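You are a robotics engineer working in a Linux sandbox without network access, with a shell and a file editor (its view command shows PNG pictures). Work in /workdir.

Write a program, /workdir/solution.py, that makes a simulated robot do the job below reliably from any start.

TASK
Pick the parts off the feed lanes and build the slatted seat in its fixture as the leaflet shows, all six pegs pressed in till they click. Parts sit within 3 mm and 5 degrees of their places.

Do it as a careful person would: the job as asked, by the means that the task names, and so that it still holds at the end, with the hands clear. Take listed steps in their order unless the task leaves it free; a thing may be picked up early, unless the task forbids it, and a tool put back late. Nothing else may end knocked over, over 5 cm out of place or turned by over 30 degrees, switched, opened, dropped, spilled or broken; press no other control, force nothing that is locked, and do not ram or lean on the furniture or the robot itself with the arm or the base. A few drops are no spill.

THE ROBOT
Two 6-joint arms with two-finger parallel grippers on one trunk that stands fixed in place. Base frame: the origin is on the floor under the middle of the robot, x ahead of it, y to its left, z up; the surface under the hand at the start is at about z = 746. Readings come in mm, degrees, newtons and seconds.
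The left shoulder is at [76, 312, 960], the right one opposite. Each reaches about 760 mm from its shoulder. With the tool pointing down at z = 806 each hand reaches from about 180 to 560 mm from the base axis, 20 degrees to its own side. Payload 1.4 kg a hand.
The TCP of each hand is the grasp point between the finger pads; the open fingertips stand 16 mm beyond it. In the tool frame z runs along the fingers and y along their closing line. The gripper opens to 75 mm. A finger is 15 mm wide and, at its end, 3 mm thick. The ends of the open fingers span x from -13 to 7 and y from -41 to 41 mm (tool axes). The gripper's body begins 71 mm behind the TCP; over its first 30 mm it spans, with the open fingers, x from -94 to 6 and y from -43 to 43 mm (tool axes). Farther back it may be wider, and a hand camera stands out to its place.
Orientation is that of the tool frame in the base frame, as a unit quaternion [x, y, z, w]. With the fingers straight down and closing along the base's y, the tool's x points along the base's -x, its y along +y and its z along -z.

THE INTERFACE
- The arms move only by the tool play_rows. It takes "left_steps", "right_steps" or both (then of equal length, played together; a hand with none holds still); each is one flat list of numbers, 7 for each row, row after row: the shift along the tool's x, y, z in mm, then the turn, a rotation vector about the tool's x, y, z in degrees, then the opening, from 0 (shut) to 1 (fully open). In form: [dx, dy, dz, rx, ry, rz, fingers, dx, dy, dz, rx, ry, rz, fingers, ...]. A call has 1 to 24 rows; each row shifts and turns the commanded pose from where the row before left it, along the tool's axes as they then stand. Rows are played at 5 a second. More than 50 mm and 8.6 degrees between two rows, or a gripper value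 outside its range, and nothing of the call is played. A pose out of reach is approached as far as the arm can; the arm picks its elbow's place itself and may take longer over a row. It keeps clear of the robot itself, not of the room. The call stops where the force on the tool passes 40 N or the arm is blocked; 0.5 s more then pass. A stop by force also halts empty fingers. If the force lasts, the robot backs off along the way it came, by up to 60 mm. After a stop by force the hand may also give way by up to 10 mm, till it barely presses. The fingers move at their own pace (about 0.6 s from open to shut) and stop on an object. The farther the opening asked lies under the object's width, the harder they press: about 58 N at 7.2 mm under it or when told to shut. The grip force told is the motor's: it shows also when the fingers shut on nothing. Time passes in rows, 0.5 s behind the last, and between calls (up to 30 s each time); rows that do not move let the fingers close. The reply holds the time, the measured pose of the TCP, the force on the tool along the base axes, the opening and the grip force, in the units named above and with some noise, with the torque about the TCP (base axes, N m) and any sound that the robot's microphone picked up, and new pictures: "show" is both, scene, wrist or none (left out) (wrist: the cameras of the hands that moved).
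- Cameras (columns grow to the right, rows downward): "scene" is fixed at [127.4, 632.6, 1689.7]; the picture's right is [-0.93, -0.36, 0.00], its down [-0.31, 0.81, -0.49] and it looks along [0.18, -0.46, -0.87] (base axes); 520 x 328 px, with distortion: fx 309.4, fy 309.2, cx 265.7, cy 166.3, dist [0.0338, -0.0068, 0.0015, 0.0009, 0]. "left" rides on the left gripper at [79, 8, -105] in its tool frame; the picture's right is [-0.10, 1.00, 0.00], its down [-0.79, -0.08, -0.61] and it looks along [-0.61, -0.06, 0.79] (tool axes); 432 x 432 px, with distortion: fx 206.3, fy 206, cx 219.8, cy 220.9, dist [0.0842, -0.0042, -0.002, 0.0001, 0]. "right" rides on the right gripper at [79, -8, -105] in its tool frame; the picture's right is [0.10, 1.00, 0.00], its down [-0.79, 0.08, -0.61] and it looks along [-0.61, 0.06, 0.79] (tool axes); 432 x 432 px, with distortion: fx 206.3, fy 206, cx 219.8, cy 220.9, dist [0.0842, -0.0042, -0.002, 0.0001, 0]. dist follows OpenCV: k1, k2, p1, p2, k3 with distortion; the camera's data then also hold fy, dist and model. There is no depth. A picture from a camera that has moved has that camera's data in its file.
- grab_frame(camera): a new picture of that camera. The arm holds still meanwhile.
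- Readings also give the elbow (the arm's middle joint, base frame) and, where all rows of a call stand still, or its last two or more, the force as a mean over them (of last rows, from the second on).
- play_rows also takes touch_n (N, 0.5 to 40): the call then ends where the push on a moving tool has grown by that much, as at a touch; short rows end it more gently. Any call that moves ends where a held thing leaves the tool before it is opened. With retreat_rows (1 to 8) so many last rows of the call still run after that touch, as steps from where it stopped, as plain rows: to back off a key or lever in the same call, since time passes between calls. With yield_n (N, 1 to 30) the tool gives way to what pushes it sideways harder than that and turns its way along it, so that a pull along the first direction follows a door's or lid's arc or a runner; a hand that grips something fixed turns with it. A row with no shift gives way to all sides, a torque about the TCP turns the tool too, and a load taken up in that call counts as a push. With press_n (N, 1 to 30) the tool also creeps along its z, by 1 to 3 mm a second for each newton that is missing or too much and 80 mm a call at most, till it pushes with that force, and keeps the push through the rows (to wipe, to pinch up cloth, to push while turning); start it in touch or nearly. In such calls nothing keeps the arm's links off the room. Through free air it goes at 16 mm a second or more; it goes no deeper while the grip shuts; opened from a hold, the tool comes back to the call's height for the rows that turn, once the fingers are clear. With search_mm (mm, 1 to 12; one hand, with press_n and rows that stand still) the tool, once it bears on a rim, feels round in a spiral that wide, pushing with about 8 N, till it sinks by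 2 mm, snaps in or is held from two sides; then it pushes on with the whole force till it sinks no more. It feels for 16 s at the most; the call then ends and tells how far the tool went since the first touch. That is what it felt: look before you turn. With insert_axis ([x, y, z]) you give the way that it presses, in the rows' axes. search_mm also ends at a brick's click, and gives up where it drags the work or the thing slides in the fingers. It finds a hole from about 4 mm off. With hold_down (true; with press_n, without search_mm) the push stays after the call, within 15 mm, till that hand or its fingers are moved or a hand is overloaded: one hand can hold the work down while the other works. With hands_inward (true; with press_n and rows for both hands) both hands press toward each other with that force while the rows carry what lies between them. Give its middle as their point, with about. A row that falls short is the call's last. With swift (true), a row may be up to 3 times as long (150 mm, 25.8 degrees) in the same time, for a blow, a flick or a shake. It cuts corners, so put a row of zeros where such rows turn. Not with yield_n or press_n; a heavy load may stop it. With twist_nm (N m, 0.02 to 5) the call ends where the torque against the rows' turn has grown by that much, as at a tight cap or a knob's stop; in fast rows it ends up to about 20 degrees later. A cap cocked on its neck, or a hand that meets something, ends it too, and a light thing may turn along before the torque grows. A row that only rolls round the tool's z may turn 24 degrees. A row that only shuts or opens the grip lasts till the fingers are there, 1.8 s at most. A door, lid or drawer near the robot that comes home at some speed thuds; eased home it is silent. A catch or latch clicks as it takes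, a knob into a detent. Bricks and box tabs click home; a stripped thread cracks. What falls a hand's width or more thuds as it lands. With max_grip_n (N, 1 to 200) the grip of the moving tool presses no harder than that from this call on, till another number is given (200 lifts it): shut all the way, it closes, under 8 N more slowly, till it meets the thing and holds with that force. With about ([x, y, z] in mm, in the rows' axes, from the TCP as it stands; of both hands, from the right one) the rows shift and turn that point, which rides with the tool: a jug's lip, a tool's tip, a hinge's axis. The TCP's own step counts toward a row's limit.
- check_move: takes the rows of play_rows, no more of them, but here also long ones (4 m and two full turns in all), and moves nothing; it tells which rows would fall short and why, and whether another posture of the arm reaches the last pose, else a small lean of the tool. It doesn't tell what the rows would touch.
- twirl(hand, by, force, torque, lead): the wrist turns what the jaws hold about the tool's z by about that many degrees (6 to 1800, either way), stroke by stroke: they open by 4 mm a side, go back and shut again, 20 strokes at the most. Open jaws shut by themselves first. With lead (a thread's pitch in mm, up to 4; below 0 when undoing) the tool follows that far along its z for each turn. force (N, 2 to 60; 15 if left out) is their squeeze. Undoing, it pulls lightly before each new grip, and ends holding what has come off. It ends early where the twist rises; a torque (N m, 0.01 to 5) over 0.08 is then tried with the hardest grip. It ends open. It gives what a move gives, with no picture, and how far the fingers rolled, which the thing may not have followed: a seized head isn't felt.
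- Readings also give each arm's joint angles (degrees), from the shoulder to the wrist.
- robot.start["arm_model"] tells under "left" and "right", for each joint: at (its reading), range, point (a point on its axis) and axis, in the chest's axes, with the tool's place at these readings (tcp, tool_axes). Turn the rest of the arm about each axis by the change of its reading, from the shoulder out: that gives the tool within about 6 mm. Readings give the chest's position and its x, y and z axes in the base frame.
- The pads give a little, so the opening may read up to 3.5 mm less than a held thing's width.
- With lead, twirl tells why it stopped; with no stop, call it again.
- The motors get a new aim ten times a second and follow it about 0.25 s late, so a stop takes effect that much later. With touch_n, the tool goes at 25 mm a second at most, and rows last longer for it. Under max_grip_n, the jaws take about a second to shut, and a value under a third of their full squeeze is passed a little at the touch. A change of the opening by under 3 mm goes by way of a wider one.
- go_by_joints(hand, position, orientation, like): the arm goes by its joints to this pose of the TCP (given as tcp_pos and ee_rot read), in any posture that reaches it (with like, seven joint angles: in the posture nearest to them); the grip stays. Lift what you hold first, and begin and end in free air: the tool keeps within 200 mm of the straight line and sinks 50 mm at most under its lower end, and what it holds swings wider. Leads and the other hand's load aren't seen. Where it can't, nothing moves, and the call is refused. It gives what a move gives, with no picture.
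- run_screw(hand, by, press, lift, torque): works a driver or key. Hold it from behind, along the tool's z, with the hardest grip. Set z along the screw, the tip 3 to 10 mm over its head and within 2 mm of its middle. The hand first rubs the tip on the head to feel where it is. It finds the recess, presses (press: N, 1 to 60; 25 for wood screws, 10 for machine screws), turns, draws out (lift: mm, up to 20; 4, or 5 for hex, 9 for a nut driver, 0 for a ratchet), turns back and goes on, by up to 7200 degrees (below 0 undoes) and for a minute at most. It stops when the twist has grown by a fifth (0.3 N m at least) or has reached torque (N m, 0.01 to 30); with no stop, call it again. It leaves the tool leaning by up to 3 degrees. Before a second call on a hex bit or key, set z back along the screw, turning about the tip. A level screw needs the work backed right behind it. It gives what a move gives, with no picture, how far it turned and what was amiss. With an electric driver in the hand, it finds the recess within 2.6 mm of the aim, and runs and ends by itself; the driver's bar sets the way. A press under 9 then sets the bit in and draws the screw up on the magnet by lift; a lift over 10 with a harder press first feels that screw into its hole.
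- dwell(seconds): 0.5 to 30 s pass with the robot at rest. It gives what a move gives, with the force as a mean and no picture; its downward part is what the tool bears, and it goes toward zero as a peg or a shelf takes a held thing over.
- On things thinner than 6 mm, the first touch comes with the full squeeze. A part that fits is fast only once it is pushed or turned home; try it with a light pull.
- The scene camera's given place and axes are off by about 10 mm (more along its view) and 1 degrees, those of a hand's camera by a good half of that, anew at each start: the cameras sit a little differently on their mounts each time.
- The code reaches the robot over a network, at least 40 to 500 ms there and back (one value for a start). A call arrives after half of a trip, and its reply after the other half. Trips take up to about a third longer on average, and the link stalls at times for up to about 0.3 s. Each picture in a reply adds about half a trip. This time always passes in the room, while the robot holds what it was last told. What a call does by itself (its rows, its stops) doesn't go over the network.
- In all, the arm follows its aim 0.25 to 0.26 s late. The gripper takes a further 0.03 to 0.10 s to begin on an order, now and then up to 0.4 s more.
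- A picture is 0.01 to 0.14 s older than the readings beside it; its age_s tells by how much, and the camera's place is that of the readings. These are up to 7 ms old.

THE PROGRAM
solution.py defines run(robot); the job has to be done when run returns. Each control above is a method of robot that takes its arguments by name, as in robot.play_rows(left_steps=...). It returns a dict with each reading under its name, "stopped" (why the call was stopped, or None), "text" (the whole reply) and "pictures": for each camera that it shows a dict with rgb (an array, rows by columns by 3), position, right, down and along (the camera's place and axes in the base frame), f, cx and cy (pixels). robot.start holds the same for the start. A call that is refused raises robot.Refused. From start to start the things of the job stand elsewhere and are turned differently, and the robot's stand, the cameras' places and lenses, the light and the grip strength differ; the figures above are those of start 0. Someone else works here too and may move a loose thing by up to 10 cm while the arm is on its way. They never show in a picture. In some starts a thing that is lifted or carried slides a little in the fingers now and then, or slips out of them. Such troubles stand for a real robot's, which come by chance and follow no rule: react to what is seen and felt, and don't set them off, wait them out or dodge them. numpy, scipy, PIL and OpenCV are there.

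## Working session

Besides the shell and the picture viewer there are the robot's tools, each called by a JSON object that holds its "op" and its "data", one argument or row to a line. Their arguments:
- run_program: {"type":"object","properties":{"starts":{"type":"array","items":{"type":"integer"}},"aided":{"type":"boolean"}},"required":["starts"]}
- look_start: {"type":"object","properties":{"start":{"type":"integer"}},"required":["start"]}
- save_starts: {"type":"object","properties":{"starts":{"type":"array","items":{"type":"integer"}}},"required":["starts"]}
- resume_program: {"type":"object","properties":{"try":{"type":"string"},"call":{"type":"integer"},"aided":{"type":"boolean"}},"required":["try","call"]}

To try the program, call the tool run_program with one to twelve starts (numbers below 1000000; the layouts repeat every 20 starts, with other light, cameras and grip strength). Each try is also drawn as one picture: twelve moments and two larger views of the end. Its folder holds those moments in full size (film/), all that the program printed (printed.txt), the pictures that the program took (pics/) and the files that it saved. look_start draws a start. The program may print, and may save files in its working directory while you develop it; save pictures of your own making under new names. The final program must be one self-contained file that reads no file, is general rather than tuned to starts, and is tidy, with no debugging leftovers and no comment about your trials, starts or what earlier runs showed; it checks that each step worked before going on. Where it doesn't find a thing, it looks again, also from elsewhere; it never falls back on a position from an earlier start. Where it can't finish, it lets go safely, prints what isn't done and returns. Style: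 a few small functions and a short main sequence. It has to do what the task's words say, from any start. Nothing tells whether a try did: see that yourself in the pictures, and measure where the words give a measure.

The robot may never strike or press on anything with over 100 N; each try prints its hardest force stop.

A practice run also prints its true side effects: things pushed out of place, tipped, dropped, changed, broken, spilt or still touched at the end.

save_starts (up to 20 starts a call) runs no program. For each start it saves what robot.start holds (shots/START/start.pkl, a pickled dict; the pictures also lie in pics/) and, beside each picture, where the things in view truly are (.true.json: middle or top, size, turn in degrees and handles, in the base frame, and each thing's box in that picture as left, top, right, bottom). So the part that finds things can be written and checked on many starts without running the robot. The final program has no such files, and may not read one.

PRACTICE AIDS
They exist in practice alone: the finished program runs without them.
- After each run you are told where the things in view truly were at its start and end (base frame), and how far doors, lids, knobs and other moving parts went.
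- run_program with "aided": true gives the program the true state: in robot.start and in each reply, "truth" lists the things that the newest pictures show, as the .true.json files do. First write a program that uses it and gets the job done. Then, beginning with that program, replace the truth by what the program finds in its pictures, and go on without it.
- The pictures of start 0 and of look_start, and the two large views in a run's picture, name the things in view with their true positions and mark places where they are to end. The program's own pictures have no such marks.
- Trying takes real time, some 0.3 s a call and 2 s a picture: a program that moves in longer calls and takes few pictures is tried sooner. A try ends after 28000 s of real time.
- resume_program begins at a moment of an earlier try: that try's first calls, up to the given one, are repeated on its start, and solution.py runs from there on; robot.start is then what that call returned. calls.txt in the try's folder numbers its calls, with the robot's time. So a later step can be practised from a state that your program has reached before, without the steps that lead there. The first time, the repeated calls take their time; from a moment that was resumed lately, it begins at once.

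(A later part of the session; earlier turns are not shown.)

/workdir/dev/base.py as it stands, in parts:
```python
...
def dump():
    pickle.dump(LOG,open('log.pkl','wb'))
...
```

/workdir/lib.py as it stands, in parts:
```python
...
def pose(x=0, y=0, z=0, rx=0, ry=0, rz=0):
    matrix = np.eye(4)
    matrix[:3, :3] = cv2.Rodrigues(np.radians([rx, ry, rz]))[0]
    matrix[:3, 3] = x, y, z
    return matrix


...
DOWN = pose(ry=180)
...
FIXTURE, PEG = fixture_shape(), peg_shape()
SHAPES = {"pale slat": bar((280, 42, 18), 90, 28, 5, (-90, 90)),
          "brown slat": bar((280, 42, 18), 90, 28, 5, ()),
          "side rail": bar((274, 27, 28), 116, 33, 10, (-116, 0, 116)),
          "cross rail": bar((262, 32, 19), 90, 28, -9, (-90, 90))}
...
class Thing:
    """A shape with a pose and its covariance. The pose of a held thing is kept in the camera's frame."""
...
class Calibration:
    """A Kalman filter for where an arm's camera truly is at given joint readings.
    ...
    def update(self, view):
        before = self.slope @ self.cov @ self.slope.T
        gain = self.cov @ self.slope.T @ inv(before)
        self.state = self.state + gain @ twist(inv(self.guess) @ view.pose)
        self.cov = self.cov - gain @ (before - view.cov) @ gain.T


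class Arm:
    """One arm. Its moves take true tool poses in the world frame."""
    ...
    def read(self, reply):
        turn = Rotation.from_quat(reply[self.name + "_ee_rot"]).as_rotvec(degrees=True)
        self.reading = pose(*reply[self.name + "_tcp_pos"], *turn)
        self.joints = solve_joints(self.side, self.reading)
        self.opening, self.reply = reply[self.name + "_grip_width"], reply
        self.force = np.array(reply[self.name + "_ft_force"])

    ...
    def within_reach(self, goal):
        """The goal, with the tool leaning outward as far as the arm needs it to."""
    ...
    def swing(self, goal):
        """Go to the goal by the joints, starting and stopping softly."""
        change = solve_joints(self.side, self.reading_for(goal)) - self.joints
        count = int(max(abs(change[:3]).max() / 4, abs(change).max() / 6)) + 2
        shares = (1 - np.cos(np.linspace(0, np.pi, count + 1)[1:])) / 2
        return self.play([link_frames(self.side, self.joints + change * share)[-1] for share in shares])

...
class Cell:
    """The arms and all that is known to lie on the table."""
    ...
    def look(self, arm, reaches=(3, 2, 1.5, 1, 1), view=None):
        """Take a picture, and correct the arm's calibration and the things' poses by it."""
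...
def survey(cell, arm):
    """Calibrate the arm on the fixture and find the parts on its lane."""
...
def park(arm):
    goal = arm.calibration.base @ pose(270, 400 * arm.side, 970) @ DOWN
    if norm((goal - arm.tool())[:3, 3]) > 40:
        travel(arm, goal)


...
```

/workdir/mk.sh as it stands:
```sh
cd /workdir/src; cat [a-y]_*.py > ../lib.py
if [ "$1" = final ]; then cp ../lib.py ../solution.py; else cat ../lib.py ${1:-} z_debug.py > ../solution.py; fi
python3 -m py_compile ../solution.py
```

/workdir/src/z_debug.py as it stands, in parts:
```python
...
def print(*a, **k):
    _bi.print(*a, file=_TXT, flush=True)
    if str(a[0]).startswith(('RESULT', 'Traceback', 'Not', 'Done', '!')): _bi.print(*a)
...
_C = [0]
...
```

```bash
cd /workdir; cat src/c_arm.py src/d_survey.py
```

```text
# ---------------------------------------------------------------- the arms

JOINT_RANGE = np.array([[-148, 173], [-88, 118], [22, 175], [-88, 88], [2, 178], [-118, 118]], float)
LINK_MASSES = ((1, (0, 0, 130), 1.3), (2, (-50, 0, 120), 0.9), (3, (0, 0, 40), 0.4), (4, (0, 0, 20), 0.35),
               (5, (8, 0, 70), 0.7))


def joint_axes(side):
    return np.array([(0, 0, -side), (0, 1, 0), (0, 1, 0), (0, 1, 0), (-side, 0, 0), (0, 0, -side)], float)


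def link_frames(side, joints):
    """The frame behind each joint and last that of the tool, in the robot's base frame."""
    links = ((60, 300 * side, 960), (20, 0, 0), (0, 0, 264), (-60, 0, 245), (0, 0, 73.7), (0, 0, 0))
    frames = [np.eye(4)]
    for link, axis, angle in zip(links, joint_axes(side), joints - [0, 0, 0, 0, 90, 0]):
        frames.append(frames[-1] @ pose(*link, *axis * angle))
    return frames[1:] + [frames[-1] @ pose(44, 0, 166.5)]


def solve_joints(side, tool):
    """The joint angles for a tool pose in the base frame; beyond reach, the elbow's leaves its range."""
    x, z = tool[:3, 0], tool[:3, 2]
    wrist = tool[:3, 3] - 166.5 * z - 44 * x - [60, 300 * side, 960]
    yaw = np.arctan2(wrist[1], wrist[0])
    out, across = np.array([np.cos(yaw), np.sin(yaw), 0]), np.array([-np.sin(yaw), np.cos(yaw), 0])
    pitch = np.arctan2(z @ out, z[2]) % (2 * np.pi)
    r, h = wrist @ out - 20 - 73.7 * np.sin(pitch), wrist[2] - 73.7 * np.cos(pitch)
    bend = np.arccos(np.clip((r * r + h * h - 264 ** 2 - 252.2 ** 2) / (2 * 264 * 252.2), -1, 1))
    shoulder = np.arctan2(r, h) - np.arctan2(252.2 * np.sin(bend), 264 + 252.2 * np.cos(bend))
    elbow, unrolled = bend + np.arctan2(60, 245), np.cos(pitch) * out - [0, 0, np.sin(pitch)]
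    roll = np.arctan2(x @ np.cross(z, unrolled), x @ unrolled)
    lean = np.arcsin(np.clip(z @ across, -1, 1))
    return np.degrees([-side * yaw, shoulder, elbow, pitch - shoulder - elbow, np.pi / 2 + side * lean, -side * roll])


def joint_slack(joints):
    return min((joints - JOINT_RANGE[:, 0]).min(), (JOINT_RANGE[:, 1] - joints).min())


def gravity_torques(side, joints):
    frames = np.array(link_frames(side, joints)[:6])
    axes, moments = np.einsum("jab,jb->ja", frames[:, :3, :3], joint_axes(side)), np.zeros((6, 3))
    for link, centre, mass in LINK_MASSES:
        moments[:link + 1] += (apply(frames[link], centre) - frames[:link + 1, :3, 3]) * mass * 9.81e-3
    return moments[:, 0] * axes[:, 1] - moments[:, 1] * axes[:, 0]


class Calibration:
    """A Kalman filter for where an arm's camera truly is at given joint readings.

    Its state: the base's shift and turn, the joints' offsets, their flex under the arm's weight, the
    camera's shift on its mount, and a rest that only holds near the last posture.
    """
    REST = np.array([1.0, 1.0, 1.0, 0.25, 0.25, 0.25])

    def __init__(self, side, mount):
        self.side, self.mount, self.base, self.joints = side, mount, np.eye(4), np.zeros(6)
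        self.state = np.r_[np.zeros(10), 0, 0.1, 0.1, 1.2, 2, 0, np.zeros(12)]
        self.cov = spread(15, 15, 4, 3, 1, 1, 2, 2, 2, 4, 0.01, 0.2, 0.3, 0.7, 0.7, 0.01,
                          1.5, 1.5, 1.5, 0.5, 0.5, 0.5, *self.REST)

    def camera(self, joints, state=None, torques=None):
        s = self.state if state is None else state
        torques = gravity_torques(self.side, joints) if torques is None else torques
        tool = link_frames(self.side, joints + s[4:10] + s[10:16] * torques)[-1]
        return pose(*s[:3], rz=s[3]) @ self.base @ tool @ self.mount @ pose(*s[16:22] + s[22:])

    def predict(self, joints):
        """The camera's pose and covariance."""
        keep = 0.9 * np.exp(-norm(joints - self.joints) / 30)
        fade = np.r_[np.ones(22), [keep] * 6]
        self.state, self.joints = self.state * fade, joints
        self.cov = self.cov * np.outer(fade, fade) + spread(*np.zeros(22), *self.REST) * (1 - keep ** 2)
        torques = gravity_torques(self.side, joints)
        self.guess = self.camera(joints, None, torques)
        self.slope = np.array([twist(inv(self.guess) @ self.camera(joints, self.state + 0.01 * axis, torques))
                               for axis in np.eye(28)]).T / 0.01
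        return self.guess, self.slope @ self.cov @ self.slope.T

    def update(self, view):
        before = self.slope @ self.cov @ self.slope.T
        gain = self.cov @ self.slope.T @ inv(before)
        self.state = self.state + gain @ twist(inv(self.guess) @ view.pose)
        self.cov = self.cov - gain @ (before - view.cov) @ gain.T


class Arm:
    """One arm. Its moves take true tool poses in the world frame."""

    def __init__(self, robot, name):
        self.robot, self.name, self.side = robot, name, 1 if name == "left" else -1
        self.load, self.fingers, self.heard = None, 1.0, ""
        self.read(robot.start)
        self.aim, self.lag = self.reading, np.eye(4)
        picture = robot.start["pictures"][name]
        camera = pose(*picture["position"], *Rotation.from_matrix(
            np.array([picture["right"], picture["down"], picture["along"]]).T).as_rotvec(degrees=True))
        self.calibration = Calibration(self.side, inv(self.reading) @ camera)

    def read(self, reply):
        turn = Rotation.from_quat(reply[self.name + "_ee_rot"]).as_rotvec(degrees=True)
        self.reading = pose(*reply[self.name + "_tcp_pos"], *turn)
        self.joints = solve_joints(self.side, self.reading)
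        self.opening, self.reply = reply[self.name + "_grip_width"], reply
        self.force = np.array(reply[self.name + "_ft_force"])

    @property
    def mount(self):
        return self.calibration.mount

    def tool(self, joints=None):
        return self.calibration.camera(self.joints if joints is None else joints) @ inv(self.mount)

    def reading_for(self, goal):
        """The pose that the arm reads when its tool truly is at the goal."""
        reading = inv(self.calibration.base) @ goal
        for _ in range(3):
            joints = solve_joints(self.side, reading)
            reading = link_frames(self.side, joints)[-1] @ inv(self.tool(joints)) @ goal
        return reading

    def slack(self, goal):
        return joint_slack(solve_joints(self.side, self.reading_for(goal)))

    def within_reach(self, goal):
        """The goal, with the tool leaning outward as far as the arm needs it to."""
        out = goal[:3, 3] - apply(self.calibration.base, [60, 300 * self.side, 0])
        axis, leans = np.cross(out, [0, 0, 1]) / norm(out[:2]), []
        for angle in range(0, 46, 3):
            leans.append(pose(*goal[:3, 3], *axis * angle) @ pose(*-goal[:3, 3]) @ goal)
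            if self.slack(leans[-1]) > 4:
                break
        return max(leans, key=self.slack)

    def play(self, path, wait=0, free=True, **options):
        """Play a path of readings. In free air the arm's present lag behind its aim is made up for."""
        if free:
            self.lag = inv(self.reading) @ self.aim
        rows = []
        for point in path:
            point = point @ self.lag
            step = twist(inv(self.aim) @ point)
            count = int(max(norm(step[:3]) / 45, norm(step[3:]) / 8)) + 1
            points = [between(self.aim, point, k / count) for k in range(count + 1)]
            rows += [[*twist(inv(a) @ b), self.fingers] for a, b in zip(points, points[1:])]
            self.aim = point
        rows += [[0, 0, 0, 0, 0, 0, self.fingers]] * wait
        for k in range(0, len(rows), 24):
            steps = {self.name + "_steps": [float(v) for row in rows[k:k + 24] for v in row]}
            self.read(self.robot.play_rows(**steps, **options))
            self.heard += self.reply["text"]
            if self.reply["stopped"] or "out of reach" in self.reply["text"]:
                self.aim = self.reading @ self.lag
                return False
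        return True

    def move(self, *goals, speed=30, **options):
        """Go through the goals in straight lines, at that many mm a row."""
        path, last = [], self.reading
        for goal in map(self.reading_for, goals):
            count = int(norm(goal[:3, 3] - last[:3, 3]) / speed) + 1
            path += [between(last, goal, (k + 1) / count) for k in range(count)]
            last = goal
        return self.play(path, **options)

    def press(self, *goals, speed=3, **options):
        """Aim through goals that lie beyond what the tool touches: the soft joints turn that into a push."""
        path, last = [], self.aim @ inv(self.lag)
        for goal in map(self.reading_for, goals):
            step = twist(inv(last) @ goal)
            count = int(max(norm(step[:3]), 1.5 * norm(step[3:])) / speed) + 1
            path += [between(last, goal, (k + 1) / count) for k in range(count)]
            last = goal
        return self.play(path, free=False, **options)

    def relax(self):
        self.press(self.tool(), speed=6)

    def swing(self, goal):
        """Go to the goal by the joints, starting and stopping softly."""
        change = solve_joints(self.side, self.reading_for(goal)) - self.joints
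        count = int(max(abs(change[:3]).max() / 4, abs(change).max() / 6)) + 2
        shares = (1 - np.cos(np.linspace(0, np.pi, count + 1)[1:])) / 2
        return self.play([link_frames(self.side, self.joints + change * share)[-1] for share in shares])

    def settle(self, goal, within=0.7, tries=6):
        """Move to the goal, and on against the joints' friction until the readings agree."""
        for _ in range(tries):
            miss = twist(inv(self.tool()) @ goal)
            if norm(miss[:3]) < within and norm(miss[3:]) < 0.5 * within or not self.move(goal):
                break

    def grip(self, opening, **options):
        wait = 2 + int(abs(opening / 75 - self.fingers) * 4)
        self.fingers = min(opening / 75, 1.0)
        self.play([], wait=wait, free=False, **options)

    def picture(self):
        return self.robot.grab_frame(camera=self.name)["pictures"][self.name]

    def view(self, picture=None, joints=None):
        view = View(picture or self.picture(), *self.calibration.predict(self.joints if joints is None else joints))
        view.mask_hand(self.mount, self.opening)
        return view


# ---------------------------------------------------------------- finding the work

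SLOTS = {"pale slat": [pose(x, 0, 9, rz=90) for x in (-116, 0, 116)],
         "brown slat": [pose(x, 0, 9, rz=90) for x in (-58, 58)],
         "side rail": [pose(0, y, 27) for y in (-90, 90)],
         "cross rail": [pose(x, 0, 31.5, rz=90) for x in (-116, 116)]}
RIGID = spread(*[1e-3] * 6)


class Cell:
    """The arms and all that is known to lie on the table."""

    def __init__(self, robot):
        self.robot, self.arms = robot, [Arm(robot, "right"), Arm(robot, "left")]
        self.fixture = Thing("fixture", FIXTURE, np.eye(4), RIGID)
        self.loose, self.placed = [], []

    def things(self):
        return [self.fixture, *self.placed, *self.loose]

    def look(self, arm, reaches=(3, 2, 1.5, 1, 1), view=None):
        """Take a picture, and correct the arm's calibration and the things' poses by it."""
        view = view or arm.view()
        self.fixture.pose, self.fixture.cov = np.eye(4), RIGID
        fit(view, self.things() + [arm.load] * bool(arm.load), reaches)
        arm.calibration.update(view)
        return view


def calibrate_mount(arm, pictures):
    """Find the camera's place on the hand from the fingers' outline, which is the same in all pictures."""
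    view = View({**pictures[0], "rgb": np.mean([p["rgb"] for p in pictures], axis=0)}, np.eye(4), RIGID)
    shape, steps = finger_shape(arm.opening), np.arange(-12, 12.1, 1.5)
    places = poses(grid(steps, steps, 2 * steps, [0], [0], [0])) @ inv(arm.mount)
    fingers = Thing("fingers", shape, places[rate(view, shape, places, 1.5).argmax()], spread(4, 4, 4, 0.5, 0.5, 0.5), True)
    fit(view, [fingers], (3, 2, 2, 1.5, 1, 1, 1))
    arm.calibration.mount = inv(fingers.pose)
    return fingers.support


def merit(thing):
    return thing.support * thing.samples / (thing.samples + 20)


def best_fit(view, thing, places, blur, reaches, tries=4):
    """Fit the thing from the best rated of these places before the camera, and return the best fit."""
    results = []
    for index in np.argsort(-rate(view, thing.shape, places, blur))[:tries]:
        trial = Thing(thing.kind, thing.shape, places[index], thing.cov, True)
        fit(view, [trial], reaches)
        results.append(trial)
    return max(results, key=merit)


def find_fixture(arm):
    """Look over the table for the fixture, and put the world frame on it."""
    for x, y, z in ((290, 70, 990), (370, 70, 970), (290, 220, 990), (220, 0, 990)):
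        arm.calibration.base = np.eye(4)
        arm.swing(pose(x, y * arm.side, z) @ DOWN)
        view = arm.view()
        places = poses(grid(np.arange(250, 560, 8), np.arange(-200, 200, 8), [750], [0], [0], np.arange(-16, 17, 4)))
        best = places[rate(view, FIXTURE, inv(view.pose) @ places, 3, 50).argmax()]
        steps = np.arange(-8, 9, 4)
        places = best @ poses(grid(steps, steps, 2 * steps, steps / 2, steps / 2, steps / 2))
        found = best_fit(view, Thing("fixture", FIXTURE, None, spread(20, 20, 20, 4, 4, 4)), inv(view.pose) @ places,
                         2, (5, 4, 3, 2, 1.5, 1, 1))
        if found.support > 0.7 and found.samples > 150:
            seen = twist(view.pose @ found.pose)
            arm.calibration.base = inv(pose(*seen[:2], 750))
            return view, found.pose
    raise Failed("the fixture was not found")


def lane_views(arm):
    """Tool poses from which the camera sees the fixture and then the arm's feed lane, face on."""
    lane = (215, 335) if arm.side > 0 else (-270, -370)
    return [pose(-30, 60 * arm.side, 170) @ DOWN, pose(-10, 20 * arm.side, 140) @ pose(rz=-75 * arm.side) @ DOWN,
            *(pose(-45, y, 190) @ pose(rx=15) @ DOWN for y in lane)]


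def lane_pose(kind, x, y):
    """Where a part lies in the V-shaped rests of a lane."""
    return pose(x, y, 20 + SHAPES[kind].size[1:].sum() / 8 ** 0.5, rx=45)


def colour_of(view, thing):
    top = [[x, 0, thing.shape.size[2] / 2] for x in range(-70, 71, 10)]
    pixels = view.project(apply(view.seen_from(thing), top))[None]
    colours = sample(view.rgb, pixels)[sample(view.clear, pixels) > 0]
    return np.median(colours, axis=0) if len(colours) else np.zeros(3)


def scan_lane(view, side):
    """The parts that this view shows on the lane at that side of the fixture."""
    places, fits, parts = grid(range(-12, 13, 6), side * np.arange(170, 540, 2.0)), [], []
    for kind in ("pale slat", "side rail", "cross rail"):
        trials = inv(view.pose) @ np.array([lane_pose(kind, *place) for place in places])
        score = rate(view, SHAPES[kind], trials, 1.2)
        for _ in range(7):
            best = score.argmax()
            score[abs(places[:, 1] - places[best, 1]) < 20] = -np.inf
            fits.append(Thing(kind, SHAPES[kind], trials[best], spread(4, 3, 3, 1.5, 0.5, 0.5), True))
            fit(view, fits[-1:])
    for part in sorted(fits, key=lambda part: -merit(part)):
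        part.colour, at = colour_of(view, part), view.pose @ part.pose
        if merit(part) > 0.55 and part.colour[0] > 1.1 * part.colour[2] and apart(at, parts):
            part.pose, part.cov, part.held = at, spread(4, 3, 3, 1.5, 0.7, 0.7), False
            parts.append(part)
    for part in parts:
        if part.kind == "pale slat" and part.colour[1] < 0.65 * max(other.colour[1] for other in parts):
            part.kind, part.shape = "brown slat", SHAPES["brown slat"]
    return parts


def apart(at, things):
    return all(norm((at - thing.pose)[:3, 3]) > 40 for thing in things)


def survey(cell, arm):
    """Calibrate the arm on the fixture and find the parts on its lane."""
    first, seen = find_fixture(arm)
    shots = [(None, arm.joints)]
    for goal in lane_views(arm):
        arm.swing(goal)
        shots.append((arm.picture(), arm.joints))
    calibrate_mount(arm, [picture for picture, _ in shots[1:]])
    arm.calibration.predict(shots[0][1])
    first.pose, first.cov = inv(seen), spread(1, 1, 1, 0.2, 0.2, 0.2)
    arm.calibration.update(first)
    for shot in shots[1:3]:
        cell.look(arm, (4, 3, 2, 1.5, 1, 1), arm.view(*shot))
    for shot in shots[3:]:
        view = arm.view(*shot)
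        cell.loose += [part for part in scan_lane(view, arm.side) if apart(part.pose, cell.loose)]
        cell.look(arm, (4, 3, 2, 1.5, 1, 1), view)
    park(arm)


def park(arm):
    goal = arm.calibration.base @ pose(270, 400 * arm.side, 970) @ DOWN
    if norm((goal - arm.tool())[:3, 3]) > 40:
        travel(arm, goal)
```

```bash
cd /workdir; cat src/e_parts.py src/y_main.py src/z_debug.py; cat dev/common.py dev/pegs_truth.py; ls runs; nproc
```

```text
# ---------------------------------------------------------------- room for the hand

CARRY = 140
FURNITURE = np.array([box(-400, 800, -900, 900, -99, TABLE), box(-151, 151, -160, 160, -99, 0),
                      box(205, 235, -138, 135, -99, 29),
                      *(box(s * 146, s * 171, *ys, -99, 65) for s in (-1, 1) for ys in ((-440, -165), (162, 525)))])


def hand_points(opening):
    """Points on the outside of the fingers, the gripper's body and its camera, in the tool frame."""
    points = []
    for z in (16, 13, 10, 6, 2, -2, -7, -12, -18, -25, -33, -42, -52, -62):
        thick = np.interp(-z, (-16, -13, -5, 11, 29, 45, 62), (2.5, 3, 4.3, 7.1, 14.7, 21.3, 23))
        back = np.interp(-z, (-16, -2.5, 10, 26, 62), (-7, -17, -25, -36, -80))
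        for x, y in ((7, 0), (7, thick), (back / 2, 0), (back / 2, 0.8 * thick), (back, 0), (back, 0.5 * thick)):
            points += [(x, side * (opening / 2 + y), z) for side in (-1, 1)]
    return np.vstack([points, grid((-94, -60, -27, 6), (-50, -25, 0, 25, 50), (-71, -101)),
                      grid((60, 80, 100), (-30, 0, 30), (-95, -125))])


def distance(boxes, points):
    """The least distance from the points to the boxes, negative inside."""
    beyond = np.maximum(boxes[:, 0] - points[:, None], points[:, None] - boxes[:, 1])
    return (norm(np.maximum(beyond, 0), axis=2) + np.minimum(beyond.max(2), 0)).min()


def clearance(points, things):
    return min(distance(FURNITURE, points), *(distance(t.shape.boxes, apply(inv(t.pose), points)) for t in things))


# ---------------------------------------------------------------- slats and rails

def raised(at, height):
    return pose(z=height) @ at


def backed(tool, by):
    return tool @ pose(z=-by)


def way_in(kind, slot, flip=1):
    """How a part gets into its slot: two stages, each a pose to set it down at and the axis to slide it along.

    A pose is a twist in the slot's frame. The part is tilted so that it cannot slide past its stop.
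    """
    lead = [flip, flip, 0] if kind == "side rail" else [-1, flip, 0]
    if kind == "pale slat" and abs(slot[0, 3]) > 100:
        lead[0], stages = np.sign(slot[0, 3]), [((-2.5, -3.5, 0, 4, 0, 0), 1), ((-2.5, 5, 0, 2, 2, 0), 0)]
    elif kind == "cross rail":
        stages = [((-3, -3, 10, -7, 0, 0), 1), ((-3, 4, 2, 0, -2.5, 0), 0)]
    else:
        stages = [((-2.5, -3, 0, -7, 2, 0), 0), ((4, -3, -5, -7, 0, 0), 1)]
    along, across, _ = slot[:3, :3].T @ lead
    signs = np.array([along, across, 1, across, along, 1])
    return [(start * signs, np.eye(6)[axis] * signs) for start, axis in stages]


def place_slack(arm, kind, slot, grasp):
    return min(arm.slack(raised(at @ grasp, 25)) for at in (slot, slot @ pose(*way_in(kind, slot)[0][0])))


def plan_part(arm, part, slot):
    """The best grasp (in the part's frame) and the way round in the slot, with a score for ease of reach."""
    plans = []
    for turn, offset, pitch in itertools.product((0, 180), (38, 0, -38), (0, 10, -10, 20, -20)):
        grasp = pose(rz=turn) @ pose(-offset, 0, part.shape.size[2] / 2 + 1.5) @ DOWN @ pose(ry=pitch)
        pick = min(arm.slack(part.pose @ grasp), arm.slack(raised(part.pose @ grasp, 40)), 18)
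        for goal in (slot, slot @ pose(rz=180)) if pick > 0 else ():
            slack = min(pick, place_slack(arm, part.kind, goal, grasp))
            plans.append((slack - 0.05 * (38 - offset) - 0.2 * abs(pitch), grasp, goal))
    return max(plans, key=lambda plan: plan[0], default=(-99, None, None))


def next_part(cell, kind):
    """Share out the loose parts of this kind to the free slots, and return the job that is to be done first."""
    parts = [part for part in cell.loose if part.kind == kind]
    slots = [slot for slot in SLOTS[kind] if apart(slot, [p for p in cell.placed if p.kind == kind])]
    jobs = [[max(((*plan_part(arm, part, slot), arm, part) for arm in cell.arms), key=lambda job: job[0])
             for slot in slots] for part in parts]
    shares = ([row[k] for row, k in zip(jobs, order)] for order in itertools.permutations(range(len(slots))))
    share = max(shares, key=lambda share: sum(min(job[0], 0) * 10 + job[0] for job in share))
    print('plan', *[f'{j[0]:.1f} {j[3].name} {twist(j[2]).round()[[0,1,5]]} {twist(j[1]).round()};' for j in share])
    return min(share, key=lambda job: job[4].pose[1, 3])[1:]


def ease_in(cell, part, grasp, opening):
    """Roll and shift the grasp a little, so that the open fingers pass between the part and its neighbours."""
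    points = hand_points(opening)
    options = [(grasp @ pose(0, shift, 8, rx=roll) @ pose(z=-8), abs(roll) / 10 + abs(shift) / 10)
               for roll in (-6, -3, 0, 3, 6) for shift in range(-5, 6)]
    score = lambda option: min(clearance(apply(part.pose @ option[0], points), cell.things()), 5) - option[1]
    best = max(options, key=score)
    print("ease", twist(inv(grasp) @ best[0]), score(best) + best[1])
    return best[0]


def travel(arm, goal):
    """Go up to the carrying height, over, and stop above the goal."""
    here = arm.tool()
    if here[2, 3] < CARRY - 15:
        arm.move(arm.within_reach(raised(here, CARRY - here[2, 3])))
    return arm.swing(arm.within_reach(raised(goal, max(CARRY - goal[2, 3], 0))))


def pick_part(cell, arm, part, grasp):
    opening = part.shape.size[1] + 14
    arm.fingers = opening / 75
    approach = ease_in(cell, part, grasp, opening)
    travel(arm, backed(part.pose @ approach, 50))
    for gap in (60, 26):
        arm.settle(backed(part.pose @ approach, gap), 2, 3)
        part.cov = part.cov + spread(1, 1, 1, 0.5, 0.2, 0.2)
        cell.look(arm)
    arm.settle(backed(part.pose @ approach, 20), 1)
    arm.settle(part.pose @ approach, 1, 3)
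    cell.look(arm)
    print("at grasp", twist(inv(part.pose @ approach) @ arm.tool()))
    arm.grip(0)
    print("opening", arm.opening)
    cell.loose.remove(part)
    held = twist(inv(arm.tool()) @ part.pose @ grasp) * [1, 0, 1, 0, 1, 0]
    arm.load = Thing(part.kind, part.shape, inv(arm.mount) @ pose(*held) @ inv(grasp), spread(2, 1, 2, 3, 2, 1), True)
    arm.move(raised(arm.tool(), 15), speed=6)
    arm.move(arm.within_reach(raised(arm.tool(), 60)))
    cell.look(arm, (5, 4, 3, 2, 1.5, 1))
    print("in hand", twist(arm.mount @ arm.load.pose @ grasp))


def holding(arm, at):
    """The tool pose that puts the held thing at this pose."""
    return at @ inv(arm.mount @ arm.load.pose)


def check_load(cell, arm):
    """Look, and return where the held thing is."""
    arm.load.cov = arm.load.cov + spread(0.7, 0.3, 0.7, 1, 1, 0.3)
    return cell.look(arm).pose @ arm.load.pose


def work_in(cell, arm, slot, flip):
    """Set the held part down beside its place, slide it up against two stops in turn, and press it home."""
    stages, up = way_in(arm.load.kind, slot, flip), np.eye(6)[2]
    at = lambda place: holding(arm, slot @ pose(*place))
    for height, within in ((45, 2), (22, 1.5), (20, 1)):
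        arm.settle(arm.within_reach(at(stages[0][0] + height * up)), within, 4)
        print("hover", twist(inv(slot) @ check_load(cell, arm)))
    arm.settle(at(stages[0][0] + 17 * up), 1, 3)
    for start, way in stages:
        arm.press(at(start))
        print("down", twist(inv(slot) @ check_load(cell, arm)), arm.force)
        here = twist(inv(slot) @ arm.tool() @ arm.mount @ arm.load.pose)
        arm.press(*(at(here + way * min(3 * k, 12) + up * (-4, 1)[k % 2]) for k in range(1, 8)))
        print("slid", twist(inv(slot) @ check_load(cell, arm)), arm.force)
    arm.press(at(8 * way - 8 * up), at(-16 * up))
    print("level", twist(inv(slot) @ check_load(cell, arm)), arm.force)
    arm.press(*(at(6 * way * side - 16 * up) for side in (1, -1, 1, -1, 0)), speed=6)
    print("wiggled", twist(inv(slot) @ check_load(cell, arm)), arm.force)
    arm.relax()
    miss = twist(inv(slot) @ check_load(cell, arm))
    print("relaxed", miss, arm.force)
    return miss[2] < 2


def seat_part(cell, arm, slot):
    arm.move(arm.within_reach(holding(arm, raised(slot, 80))))
    check_load(cell, arm)
    for flip in (1, -1, 1, -1):
        if work_in(cell, arm, slot, flip):
            break
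        print("! retry")
        arm.move(raised(arm.tool(), 30), speed=6)
    now = arm.tool() @ arm.mount @ arm.load.pose
    arm.grip(arm.load.shape.size[1] + 9)
    part, arm.load = Thing(arm.load.kind, arm.load.shape, now, spread(1, 1, 2, 2, 1.5, 0.5)), None
    cell.placed.append(part)
    arm.move(raised(arm.tool(), 20), speed=7)
    arm.move(arm.within_reach(raised(arm.tool(), 70)))
    cell.look(arm)
    print("RESULT", part.kind, twist(inv(slot) @ part.pose))


def build(cell, kind):
    arm_grasp = next_part(cell, kind)
    grasp, slot, arm, part = arm_grasp
    for other in cell.arms:
        if other is not arm:
            park(other)
    pick_part(cell, arm, part, grasp)
    travel(arm, holding(arm, slot))
    seat_part(cell, arm, slot)


def run(robot):
    cell = Cell(robot)
    for arm in cell.arms:
        park(arm)
    for arm in cell.arms:
        survey(cell, arm)
    for part in cell.loose:
        print(part.kind, twist(part.pose))
    for kind in [kind for kind, slots in SLOTS.items() for _ in slots]:
        build(cell, kind)


import pickle as _pk, traceback as _tb
_LOG = []
import builtins as _bi
_TXT = open('trace.txt', 'w')
def print(*a, **k):
    _bi.print(*a, file=_TXT, flush=True)
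    if str(a[0]).startswith(('RESULT', 'Traceback', 'Not', 'Done', '!')): _bi.print(*a)
_N = [0]
np.set_printoptions(suppress=True, linewidth=200, precision=2)
def _draw(view, things, sc=2):
    im = cv2.resize(view.rgb[..., ::-1].astype('u1'), None, fx=sc, fy=sc, interpolation=cv2.INTER_CUBIC)
    for th in things:
        keep = th.support, th.samples
        m = match(view, th, things, 1)
        th.support, th.samples = keep
        if m:
            for p, z, w in zip(view.project(apply(view.seen_from(th), m[0])), m[1], m[3]):
                cv2.circle(im, tuple((((p + .5) * sc - .5) * 16).astype(int)), 14, (0, 200, 0) if w > 0 and norm(p - z) < .9 else (0, 0, 255), -1, cv2.LINE_AA, 4)
    return im
_look = Cell.look
def _look2(self, arm, *a, **k):
    view = _look(self, arm, *a, **k)
    _N[0] += 1
    ths = self.things() + [arm.load] * bool(arm.load)
    print(f"  look{_N[0]} {arm.name} t={arm.reply['t']} c={_C[0]} innov", twist(inv(arm.calibration.guess) @ view.pose).round(1), ' '.join(f"{t.kind[:2]}{'*' if t.held else ''}{t.support:.2f}/{t.samples}" for t in ths if t.samples > 5))
    cv2.imwrite(f'look{_N[0]:03d}.jpg', _draw(view, ths))
    _LOG.append(dict(n=_N[0], arm=arm.name, joints=arm.calibration.joints, opening=arm.opening, pose=view.pose, cov=view.cov, rgb=view.rgb.astype('u1'), mount=arm.mount, lens=view.lens, dist=view.dist, guess=arm.calibration.guess,
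                     things=[(t.kind, t.pose, t.held, t.support) for t in ths]))
    return view
Cell.look = _look2
_C = [0]
class _Spy:
    def __init__(s, robot): s._r = robot; s.start = robot.start; s.Refused = robot.Refused; s.truth = robot.start.get('truth')
    def __getattr__(s, n):
        def f(**k):
            r = getattr(s._r, n)(**k); _C[0] += 1
            if r.get('truth'): s.truth = r['truth']
            extra = [l for l in r['text'].split('\n') if n != 'grab_frame' and not l.startswith(('t:', 'left_', 'right_', 'chest', 'left joints', 'right joints', 'pictures'))]
            if extra: print(f'  [call {_C[0]} t={r.get("t")}]', ' | '.join(extra))
            return r
        return f
_run = run
def run(robot):
    try:
        _run(_Spy(robot))
    except Exception:
        print(_tb.format_exc())
    _pk.dump(_LOG, open('log.pkl', 'wb'))
import sys,pickle,numpy as np,cv2
sys.path.insert(0,'/workdir')
import lib
from lib import *
np.set_printoptions(suppress=True,precision=2,linewidth=200)
def load(run): return pickle.load(open(f'/workdir/runs/{run}/log.pkl','rb'))
def mkview(l,cov=None):
    K=l['lens']; v=View(dict(rgb=l['rgb'],f=K[0,0],fy=K[1,1],cx=K[0,2],cy=K[1,2],dist=l['dist']),l['pose'].copy(),spread(1.5,1.5,1.5,.3,.3,.3) if cov is None else cov)
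    v.mask_hand(l['mount'],l['opening']); return v
def draw(view, things, sc=2):
    im = cv2.resize(view.rgb[..., ::-1].astype('u1'), None, fx=sc, fy=sc, interpolation=cv2.INTER_CUBIC)
    for th in things:
        m = match(view, th, things, 1)
        if m:
            for p, z, w in zip(view.project(apply(view.seen_from(th), m[0])), m[1], m[3]):
                cv2.circle(im, tuple((((p + .5) * sc - .5) * 16).astype(int)), 14, (0, 200, 0) if w > 0 and norm(p - z) < .9 else (0, 0, 255), -1, cv2.LINE_AA, 4)
    return im
import json,glob,numpy as np
def layout(s):
    P={}; L=None; X0=None
    for f in glob.glob(f'/workdir/shots/{s}/pics/*.true.json'):
        d=json.load(open(f)); d=d if isinstance(d,list) else [v for v in d.values() if isinstance(v,list)][-1]
        for t in d:
            n=t['name']; m=t['centre']
            if 'peg' in n: P[tuple(round(v) for v in m)]=t
            if 'leaflet' in n: L=t
            if 'slat' in n: X0=m[0]
    return X0,P,L
if __name__=='__main__':
  for s in range(20):
    X0,P,L=layout(s)
    print(s,X0,len(P),[(int(p[0]-X0),p[1]-50)+((p[2],P[p]['tilt']) if p[2]!=762 else ()) for p in sorted(P,key=lambda p:p[1])],L and (L['centre'][0]-X0,L['centre'][1]-50,L['yaw']))
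  print(L)
002_start1
003_start0
004_start0
005_start1
006_start0
006_start1
006_start8
007_start1
008_start1
009_start0
009_start1
009_start2
010_start0
011_start0
2
```

```bash
cd /workdir; python3 dev/pegs_truth.py; ls runs/009_start0 | head -20; tail -5 runs/009_start0/calls.txt; tail -30 runs/009_start0/trace.txt; cat vw.py; ls dev
```

```text
0 330.0 6 [(225, -229), (265, -223), (212, -188), (171, 126), (239, 234), (212, 325)] (394.0, 0.0, -90.0)
1 380.0 6 [(212, -193), (167, -62), (268, -44), (167, 18), (201, 201), (244, 212)] None
2 330.0 6 [(230, -297), (238, -174), (170, -36), (209, 181), (218, 241), (320, 286)] (393.0, -59.0, -91.0)
3 330.0 6 [(270, -78), (267, -10), (161, 47), (169, 135), (236, 177), (241, 220)] (394.0, 0.0, -90.0)
4 330.0 5 [(167, -55), (167, 19), (168, 58), (343, 148), (278, 321)] None
5 330.0 6 [(204, -168), (191, -19), (262, 151), (218, 159), (201, 233), (245, 275)] None
6 330.0 6 [(226, -265), (179, -59), (163, 27), (269, 29), (160, 77), (266, 185)] None
7 430.0 5 [(246, -241), (173, -59), (268, -57), (266, 135), (244, 289)] None
8 330.0 6 [(215, -241), (251, -183), (206, -170), (249, -78), (151, 52, 756, 75), (193, 249)] None
9 430.0 6 [(252, -210), (215, -207), (169, -123), (161, -70), (184, 41), (168, 133)] None
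10 330.0 6 [(212, -278), (258, -174), (194, 40), (166, 107), (181, 147), (221, 180)] None
11 430.0 6 [(301, -235), (228, -207), (238, -140, 766, 1), (185, -52), (164, 18), (245, 330)] None
12 430.0 6 [(248, -185), (267, -108), (162, -14), (188, 38), (158, 89), (236, 244)] None
13 380.0 6 [(234, -227), (268, -144), (158, -128, 753, 65), (173, -47), (230, 233), (276, 311)] None
14 430.0 6 [(209, -285), (167, -119), (163, -48), (177, 41), (250, 132), (245, 291)] None
15 430.0 5 [(231, -293), (241, -184), (193, -44), (253, 72), (193, 131)] None
16 330.0 5 [(197, -59, 766, 6), (254, -25), (158, -5), (273, 14), (213, 204)] None
17 330.0 6 [(215, -269), (226, -161), (243, -87, 766, 5), (243, 180), (267, 230), (212, 298)] (394.0, 0.0, -90.0)
18 330.0 4 [(224, -305), (293, -288), (219, -222), (259, -153)] (394.0, 0.0, -90.0)
19 430.0 6 [(228, -211), (262, -155), (159, -29), (161, 13), (161, 67), (194, 181)] None
None
calls.txt
film
film.png
log.pkl
look001.jpg
look002.jpg
look003.jpg
look004.jpg
look005.jpg
look006.jpg
look007.jpg
look008.jpg
look009.jpg
look010.jpg
look011.jpg
look012.jpg
look013.jpg
look014.jpg
look015.jpg
look016.jpg
552 639.5 s grab_frame
553 641.3 s play_rows
554 642.5 s play_rows
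555 643.7 s play_rows
556 643.7 s grab_frame
slid [-4.28 -7.63 10.11  0.5  -0.22 -0.43] [ 0.5 -2.2 -1.1]
  look149 left t=603.7 c=518 innov [-0.5  2.1 -0.3  0.  -0.1  0.1] fi0.79/38 pa1.00/16 pa0.77/85 pa0.88/17 br1.00/39 br0.87/73 si0.92/18 si0.91/53 cr0.89/48 cr*1.00/55
level [-0.52 -7.06  9.18 -0.8  -0.03 -0.4 ] [-4.7  2.7  8.2]
  look150 left t=606.4 c=520 innov [-0.   0.4  0.1 -0.  -0.1  0. ] fi0.82/38 pa0.79/15 pa0.78/86 pa0.94/17 br1.00/40 br0.85/73 si0.92/18 si0.89/55 cr0.86/48 cr*1.00/55
wiggled [-0.54 -6.98  9.21 -0.95  0.06 -0.36] [-0.3 -1.1 10.7]
  look151 left t=608.3 c=522 innov [ 0.5  0.1  0.5  0.   0.1 -0. ] fi0.84/38 pa1.00/16 pa0.66/85 pa0.94/17 br1.00/39 br0.89/72 si0.92/18 si0.86/54 cr0.90/47 cr*1.00/55
relaxed [-0.47 -6.98  9.47 -0.29 -0.03 -0.41] [-2.1  0.4  0.7]
! retry
  look152 left t=612.1 c=526 innov [ 0.4 -0.8 -0.1  0.1 -0.  -0. ] fi0.90/58 pa1.00/16 pa0.69/111 br0.53/87 br0.79/88 si0.93/20 si0.96/52 cr0.92/48 cr*0.90/55
hover [-4.87  2.44 53.8   6.63  0.13  0.36]
  look153 left t=614.8 c=530 innov [-0.7  1.2  1.  -0.  -0.1  0.1] fi0.80/44 pa1.00/11 pa0.61/91 pa1.00/20 br0.53/66 br0.78/84 si1.00/20 si0.95/36 cr0.85/28 cr*0.66/55
hover [-2.16  2.49 31.36  6.61  0.32 -0.23]
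  look154 left t=618.3 c=535 innov [ 0.1  0.1  0.1 -0.  -0.1  0. ] fi0.80/44 pa1.00/10 pa0.62/86 pa1.00/19 br0.50/63 br0.81/83 si1.00/22 si0.95/34 cr0.88/21 cr*0.89/55
hover [-3.16  3.02 29.56  6.84 -0.33 -0.03]
  look155 left t=622.7 c=540 innov [ 0.4 -0.4 -0.6  0.1  0.1 -0.1] fi0.82/39 pa1.00/6 pa0.56/72 pa1.00/21 br1.00/25 br0.80/79 si1.00/18 si1.00/28 cr1.00/12 cr*0.93/55
down [-3.65  5.98 16.88  7.77  0.18  0.08] [ 0.3 -0.1  0.6]
  look156 left t=626.6 c=542 innov [ 0.5 -0.6  0.2  0.1  0.1  0. ] fi0.77/46 pa1.00/7 pa0.59/73 br0.41/49 br0.83/72 si1.00/19 si0.94/43 cr0.82/15 cr*1.00/55
slid [-5.02 -1.23 15.97  8.85  0.03  0.19] [ 0.8 -0.6 -1. ]
  look157 left t=628.7 c=544 innov [-0.3  1.   0.3  0.  -0.1  0.2] fi0.77/48 pa1.00/12 pa0.61/75 pa1.00/13 br1.00/33 br0.80/67 si0.93/20 si0.87/52 cr0.95/33 cr*0.91/55
down [-0.05 -0.81  6.62  1.4  -2.88 -0.19] [ 0.5  0.  -1.1]
  look158 left t=632.7 c=546 innov [ 0.7 -1.5 -1.4  0.2  0.  -0.1] fi0.73/41 pa1.00/12 pa0.61/78 pa0.93/14 br1.00/35 br0.78/67 si1.00/20 si0.33/43 cr0.95/31 cr*1.00/55
slid [ 1.07 -0.16  7.51  0.34 -1.24  0.24] [-1.7  2.5 -0.9]
  look159 left t=635.4 c=548 innov [-0.3  0.   0.1 -0.2 -0.  -0.2] fi0.48/42 pa1.00/10 pa0.76/74 pa0.85/13 br1.00/30 br0.70/69 si1.00/23 si0.88/45 cr0.82/21 cr*1.00/55
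level [ 0.42  0.14 -0.04  0.47 -0.72  0.12] [-0.5 -1.1  3.9]
  look160 left t=637.9 c=550 innov [-0.5  0.9  0.1 -0.  -0.   0.1] fi0.49/44 pa1.00/9 pa0.82/73 pa0.93/15 br1.00/30 br0.76/70 si1.00/20 si0.92/41 cr0.86/18 cr*0.89/55
wiggled [ 0.55 -0.   -1.06  0.67 -0.03  0.17] [-4.6  1.8  5.3]
  look161 left t=639.4 c=552 innov [-0.1 -0.2  0.8 -0.   0.   0. ] fi0.51/45 pa1.00/9 pa0.59/73 pa0.86/14 br1.00/30 br0.74/71 si1.00/20 si0.87/41 cr0.93/18 cr*0.89/55
relaxed [ 0.62 -0.13 -0.24  0.52 -0.22  0.09] [-0.1 -0.8 -0.4]
  look162 left t=643.7 c=556 innov [ 0.2  0.9  0.6 -0.1  0.1  0.2] fi0.88/132 pa0.93/36 pa0.69/124 pa0.94/87 br0.79/121 br0.72/118 si0.94/81 si1.00/53 cr0.89/90 cr0.72/136 br0.00/15
RESULT cross rail [ 0.63 -0.1   0.01  0.06  0.42  0.09]
import sys,cv2,numpy as np
# usage: vw.py out scale cols files...
out,sc,cols=sys.argv[1],float(sys.argv[2]),int(sys.argv[3])
ims=[]
for f in sys.argv[4:]:
    crop=None
    if ':' in f: f,c=f.split(':'); crop=[int(x) for x in c.split(',')]
    im=cv2.imread(f)
    if crop: im=im[crop[1]:crop[3],crop[0]:crop[2]]
    ims.append(cv2.resize(im,None,fx=sc,fy=sc,interpolation=cv2.INTER_CUBIC if sc>1 else cv2.INTER_AREA))
h=max(i.shape[0] for i in ims);w=max(i.shape[1] for i in ims)
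rows=(len(ims)+cols-1)//cols
c=np.zeros((rows*h,cols*w,3),np.uint8)
for k,i in enumerate(ims): c[k//cols*h:k//cols*h+i.shape[0],k%cols*w:k%cols*w+i.shape[1]]=i
cv2.imwrite(out,c)
ba.py
ba1.py
ba2.py
base.py
common.py
e1.py
e2.py
fing.py
go.py
handpic.py
handpic2.py
jm.py
kin.py
mounts.pkl
ob.py
pegs_truth.py
poses.pkl
t.py
```

View /workdir/start0/pics/000_scene.png

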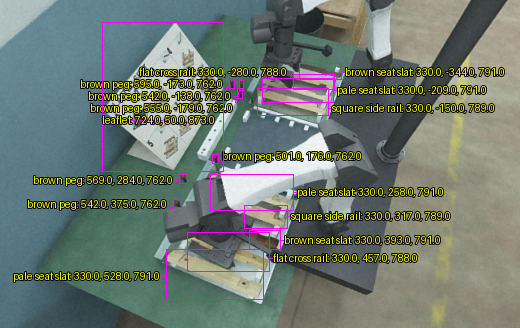

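```bash
cd /workdir; cat >> src/z_debug.py <<'EOF'


def _thing_out(t):
    return t and dict(kind=t.kind, pose=t.pose, cov=t.cov, held=t.held, support=t.support, samples=t.samples)
def _thing_in(d):
    if not d: return None
    t = Thing(d['kind'], {**SHAPES, 'fixture': FIXTURE, 'peg': PEG, 'leaflet': globals().get('LEAFLET')}[d['kind']], d['pose'], d['cov'], d['held'])
    t.support, t.samples = d['support'], d['samples']
    return t
def _save(cell, tag):
    st = dict(call=_C[0], tag=tag, arms=[dict(name=a.name, fingers=a.fingers, aim=a.aim, lag=a.lag, load=_thing_out(a.load), cal=dict(a.calibration.__dict__)) for a in cell.arms],
              lists={k: [_thing_out(t) for t in v] for k, v in cell.__dict__.items() if isinstance(v, list) and k != 'arms'})
    _pk.dump(st, open(f'state{_C[0]:04d}.pkl', 'wb'))
    print(f'== checkpoint {_C[0]} {tag}')
def _restore(robot, st):
    _init = Arm.__init__
    def init(self, robot, name):
        d = [a for a in st['arms'] if a['name'] == name][0]
        self.robot, self.name, self.side = robot, name, 1 if name == 'left' else -1
        self.load, self.fingers, self.heard, self.lag = _thing_in(d['load']), d['fingers'], '', d['lag']
        self.read(robot.start)
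        self.aim = d['aim'] if d['aim'] is not None else self.reading @ self.lag
        self.calibration = Calibration(self.side, d['cal']['mount']); self.calibration.__dict__.update(d['cal'])
    Arm.__init__ = init
    cell = Cell(robot)
    Arm.__init__ = _init
    for k, v in st['lists'].items(): setattr(cell, k, [_thing_in(t) for t in v])
    _C[0] = st['call']
    return cell
EOF
cat > src/x_probe.txt <<'EOF'


def run(robot):
    cell = Cell(robot)
    truth = []
    for arm in cell.arms:
        park(arm)
    for arm in cell.arms:
        _park = park
        globals()['park'] = lambda arm: None
        survey(cell, arm)
        globals()['park'] = _park
        for y in (90, 270):
            arm.swing(arm.within_reach(pose(170, y * arm.side, 150) @ DOWN @ pose(ry=20)))
            cell.look(arm, (4, 3, 2, 1.5, 1, 1))
            truth.append(robot.truth)
        park(arm)
    _save(cell, 'survey')
    _pk.dump(truth, open('truth.pkl', 'wb'))
    print('RESULT', [p.kind for p in cell.loose])
EOF
python3 - <<'EOF'
import sys; sys.path.insert(0,'/workdir')
from lib import *
print((DOWN@pose(ry=20))[:3,2], (DOWN@pose(ry=-20))[:3,2])
EOF
```

```text
[-0.34202014  0.         -0.93969262] [ 0.34202014  0.         -0.93969262]
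```

```bash
cd /workdir; sed -i 's/pose(ry=20)))/pose(ry=-20)))/' src/x_probe.txt; sh mk.sh x_probe.txt
```

```text
(no output)
```

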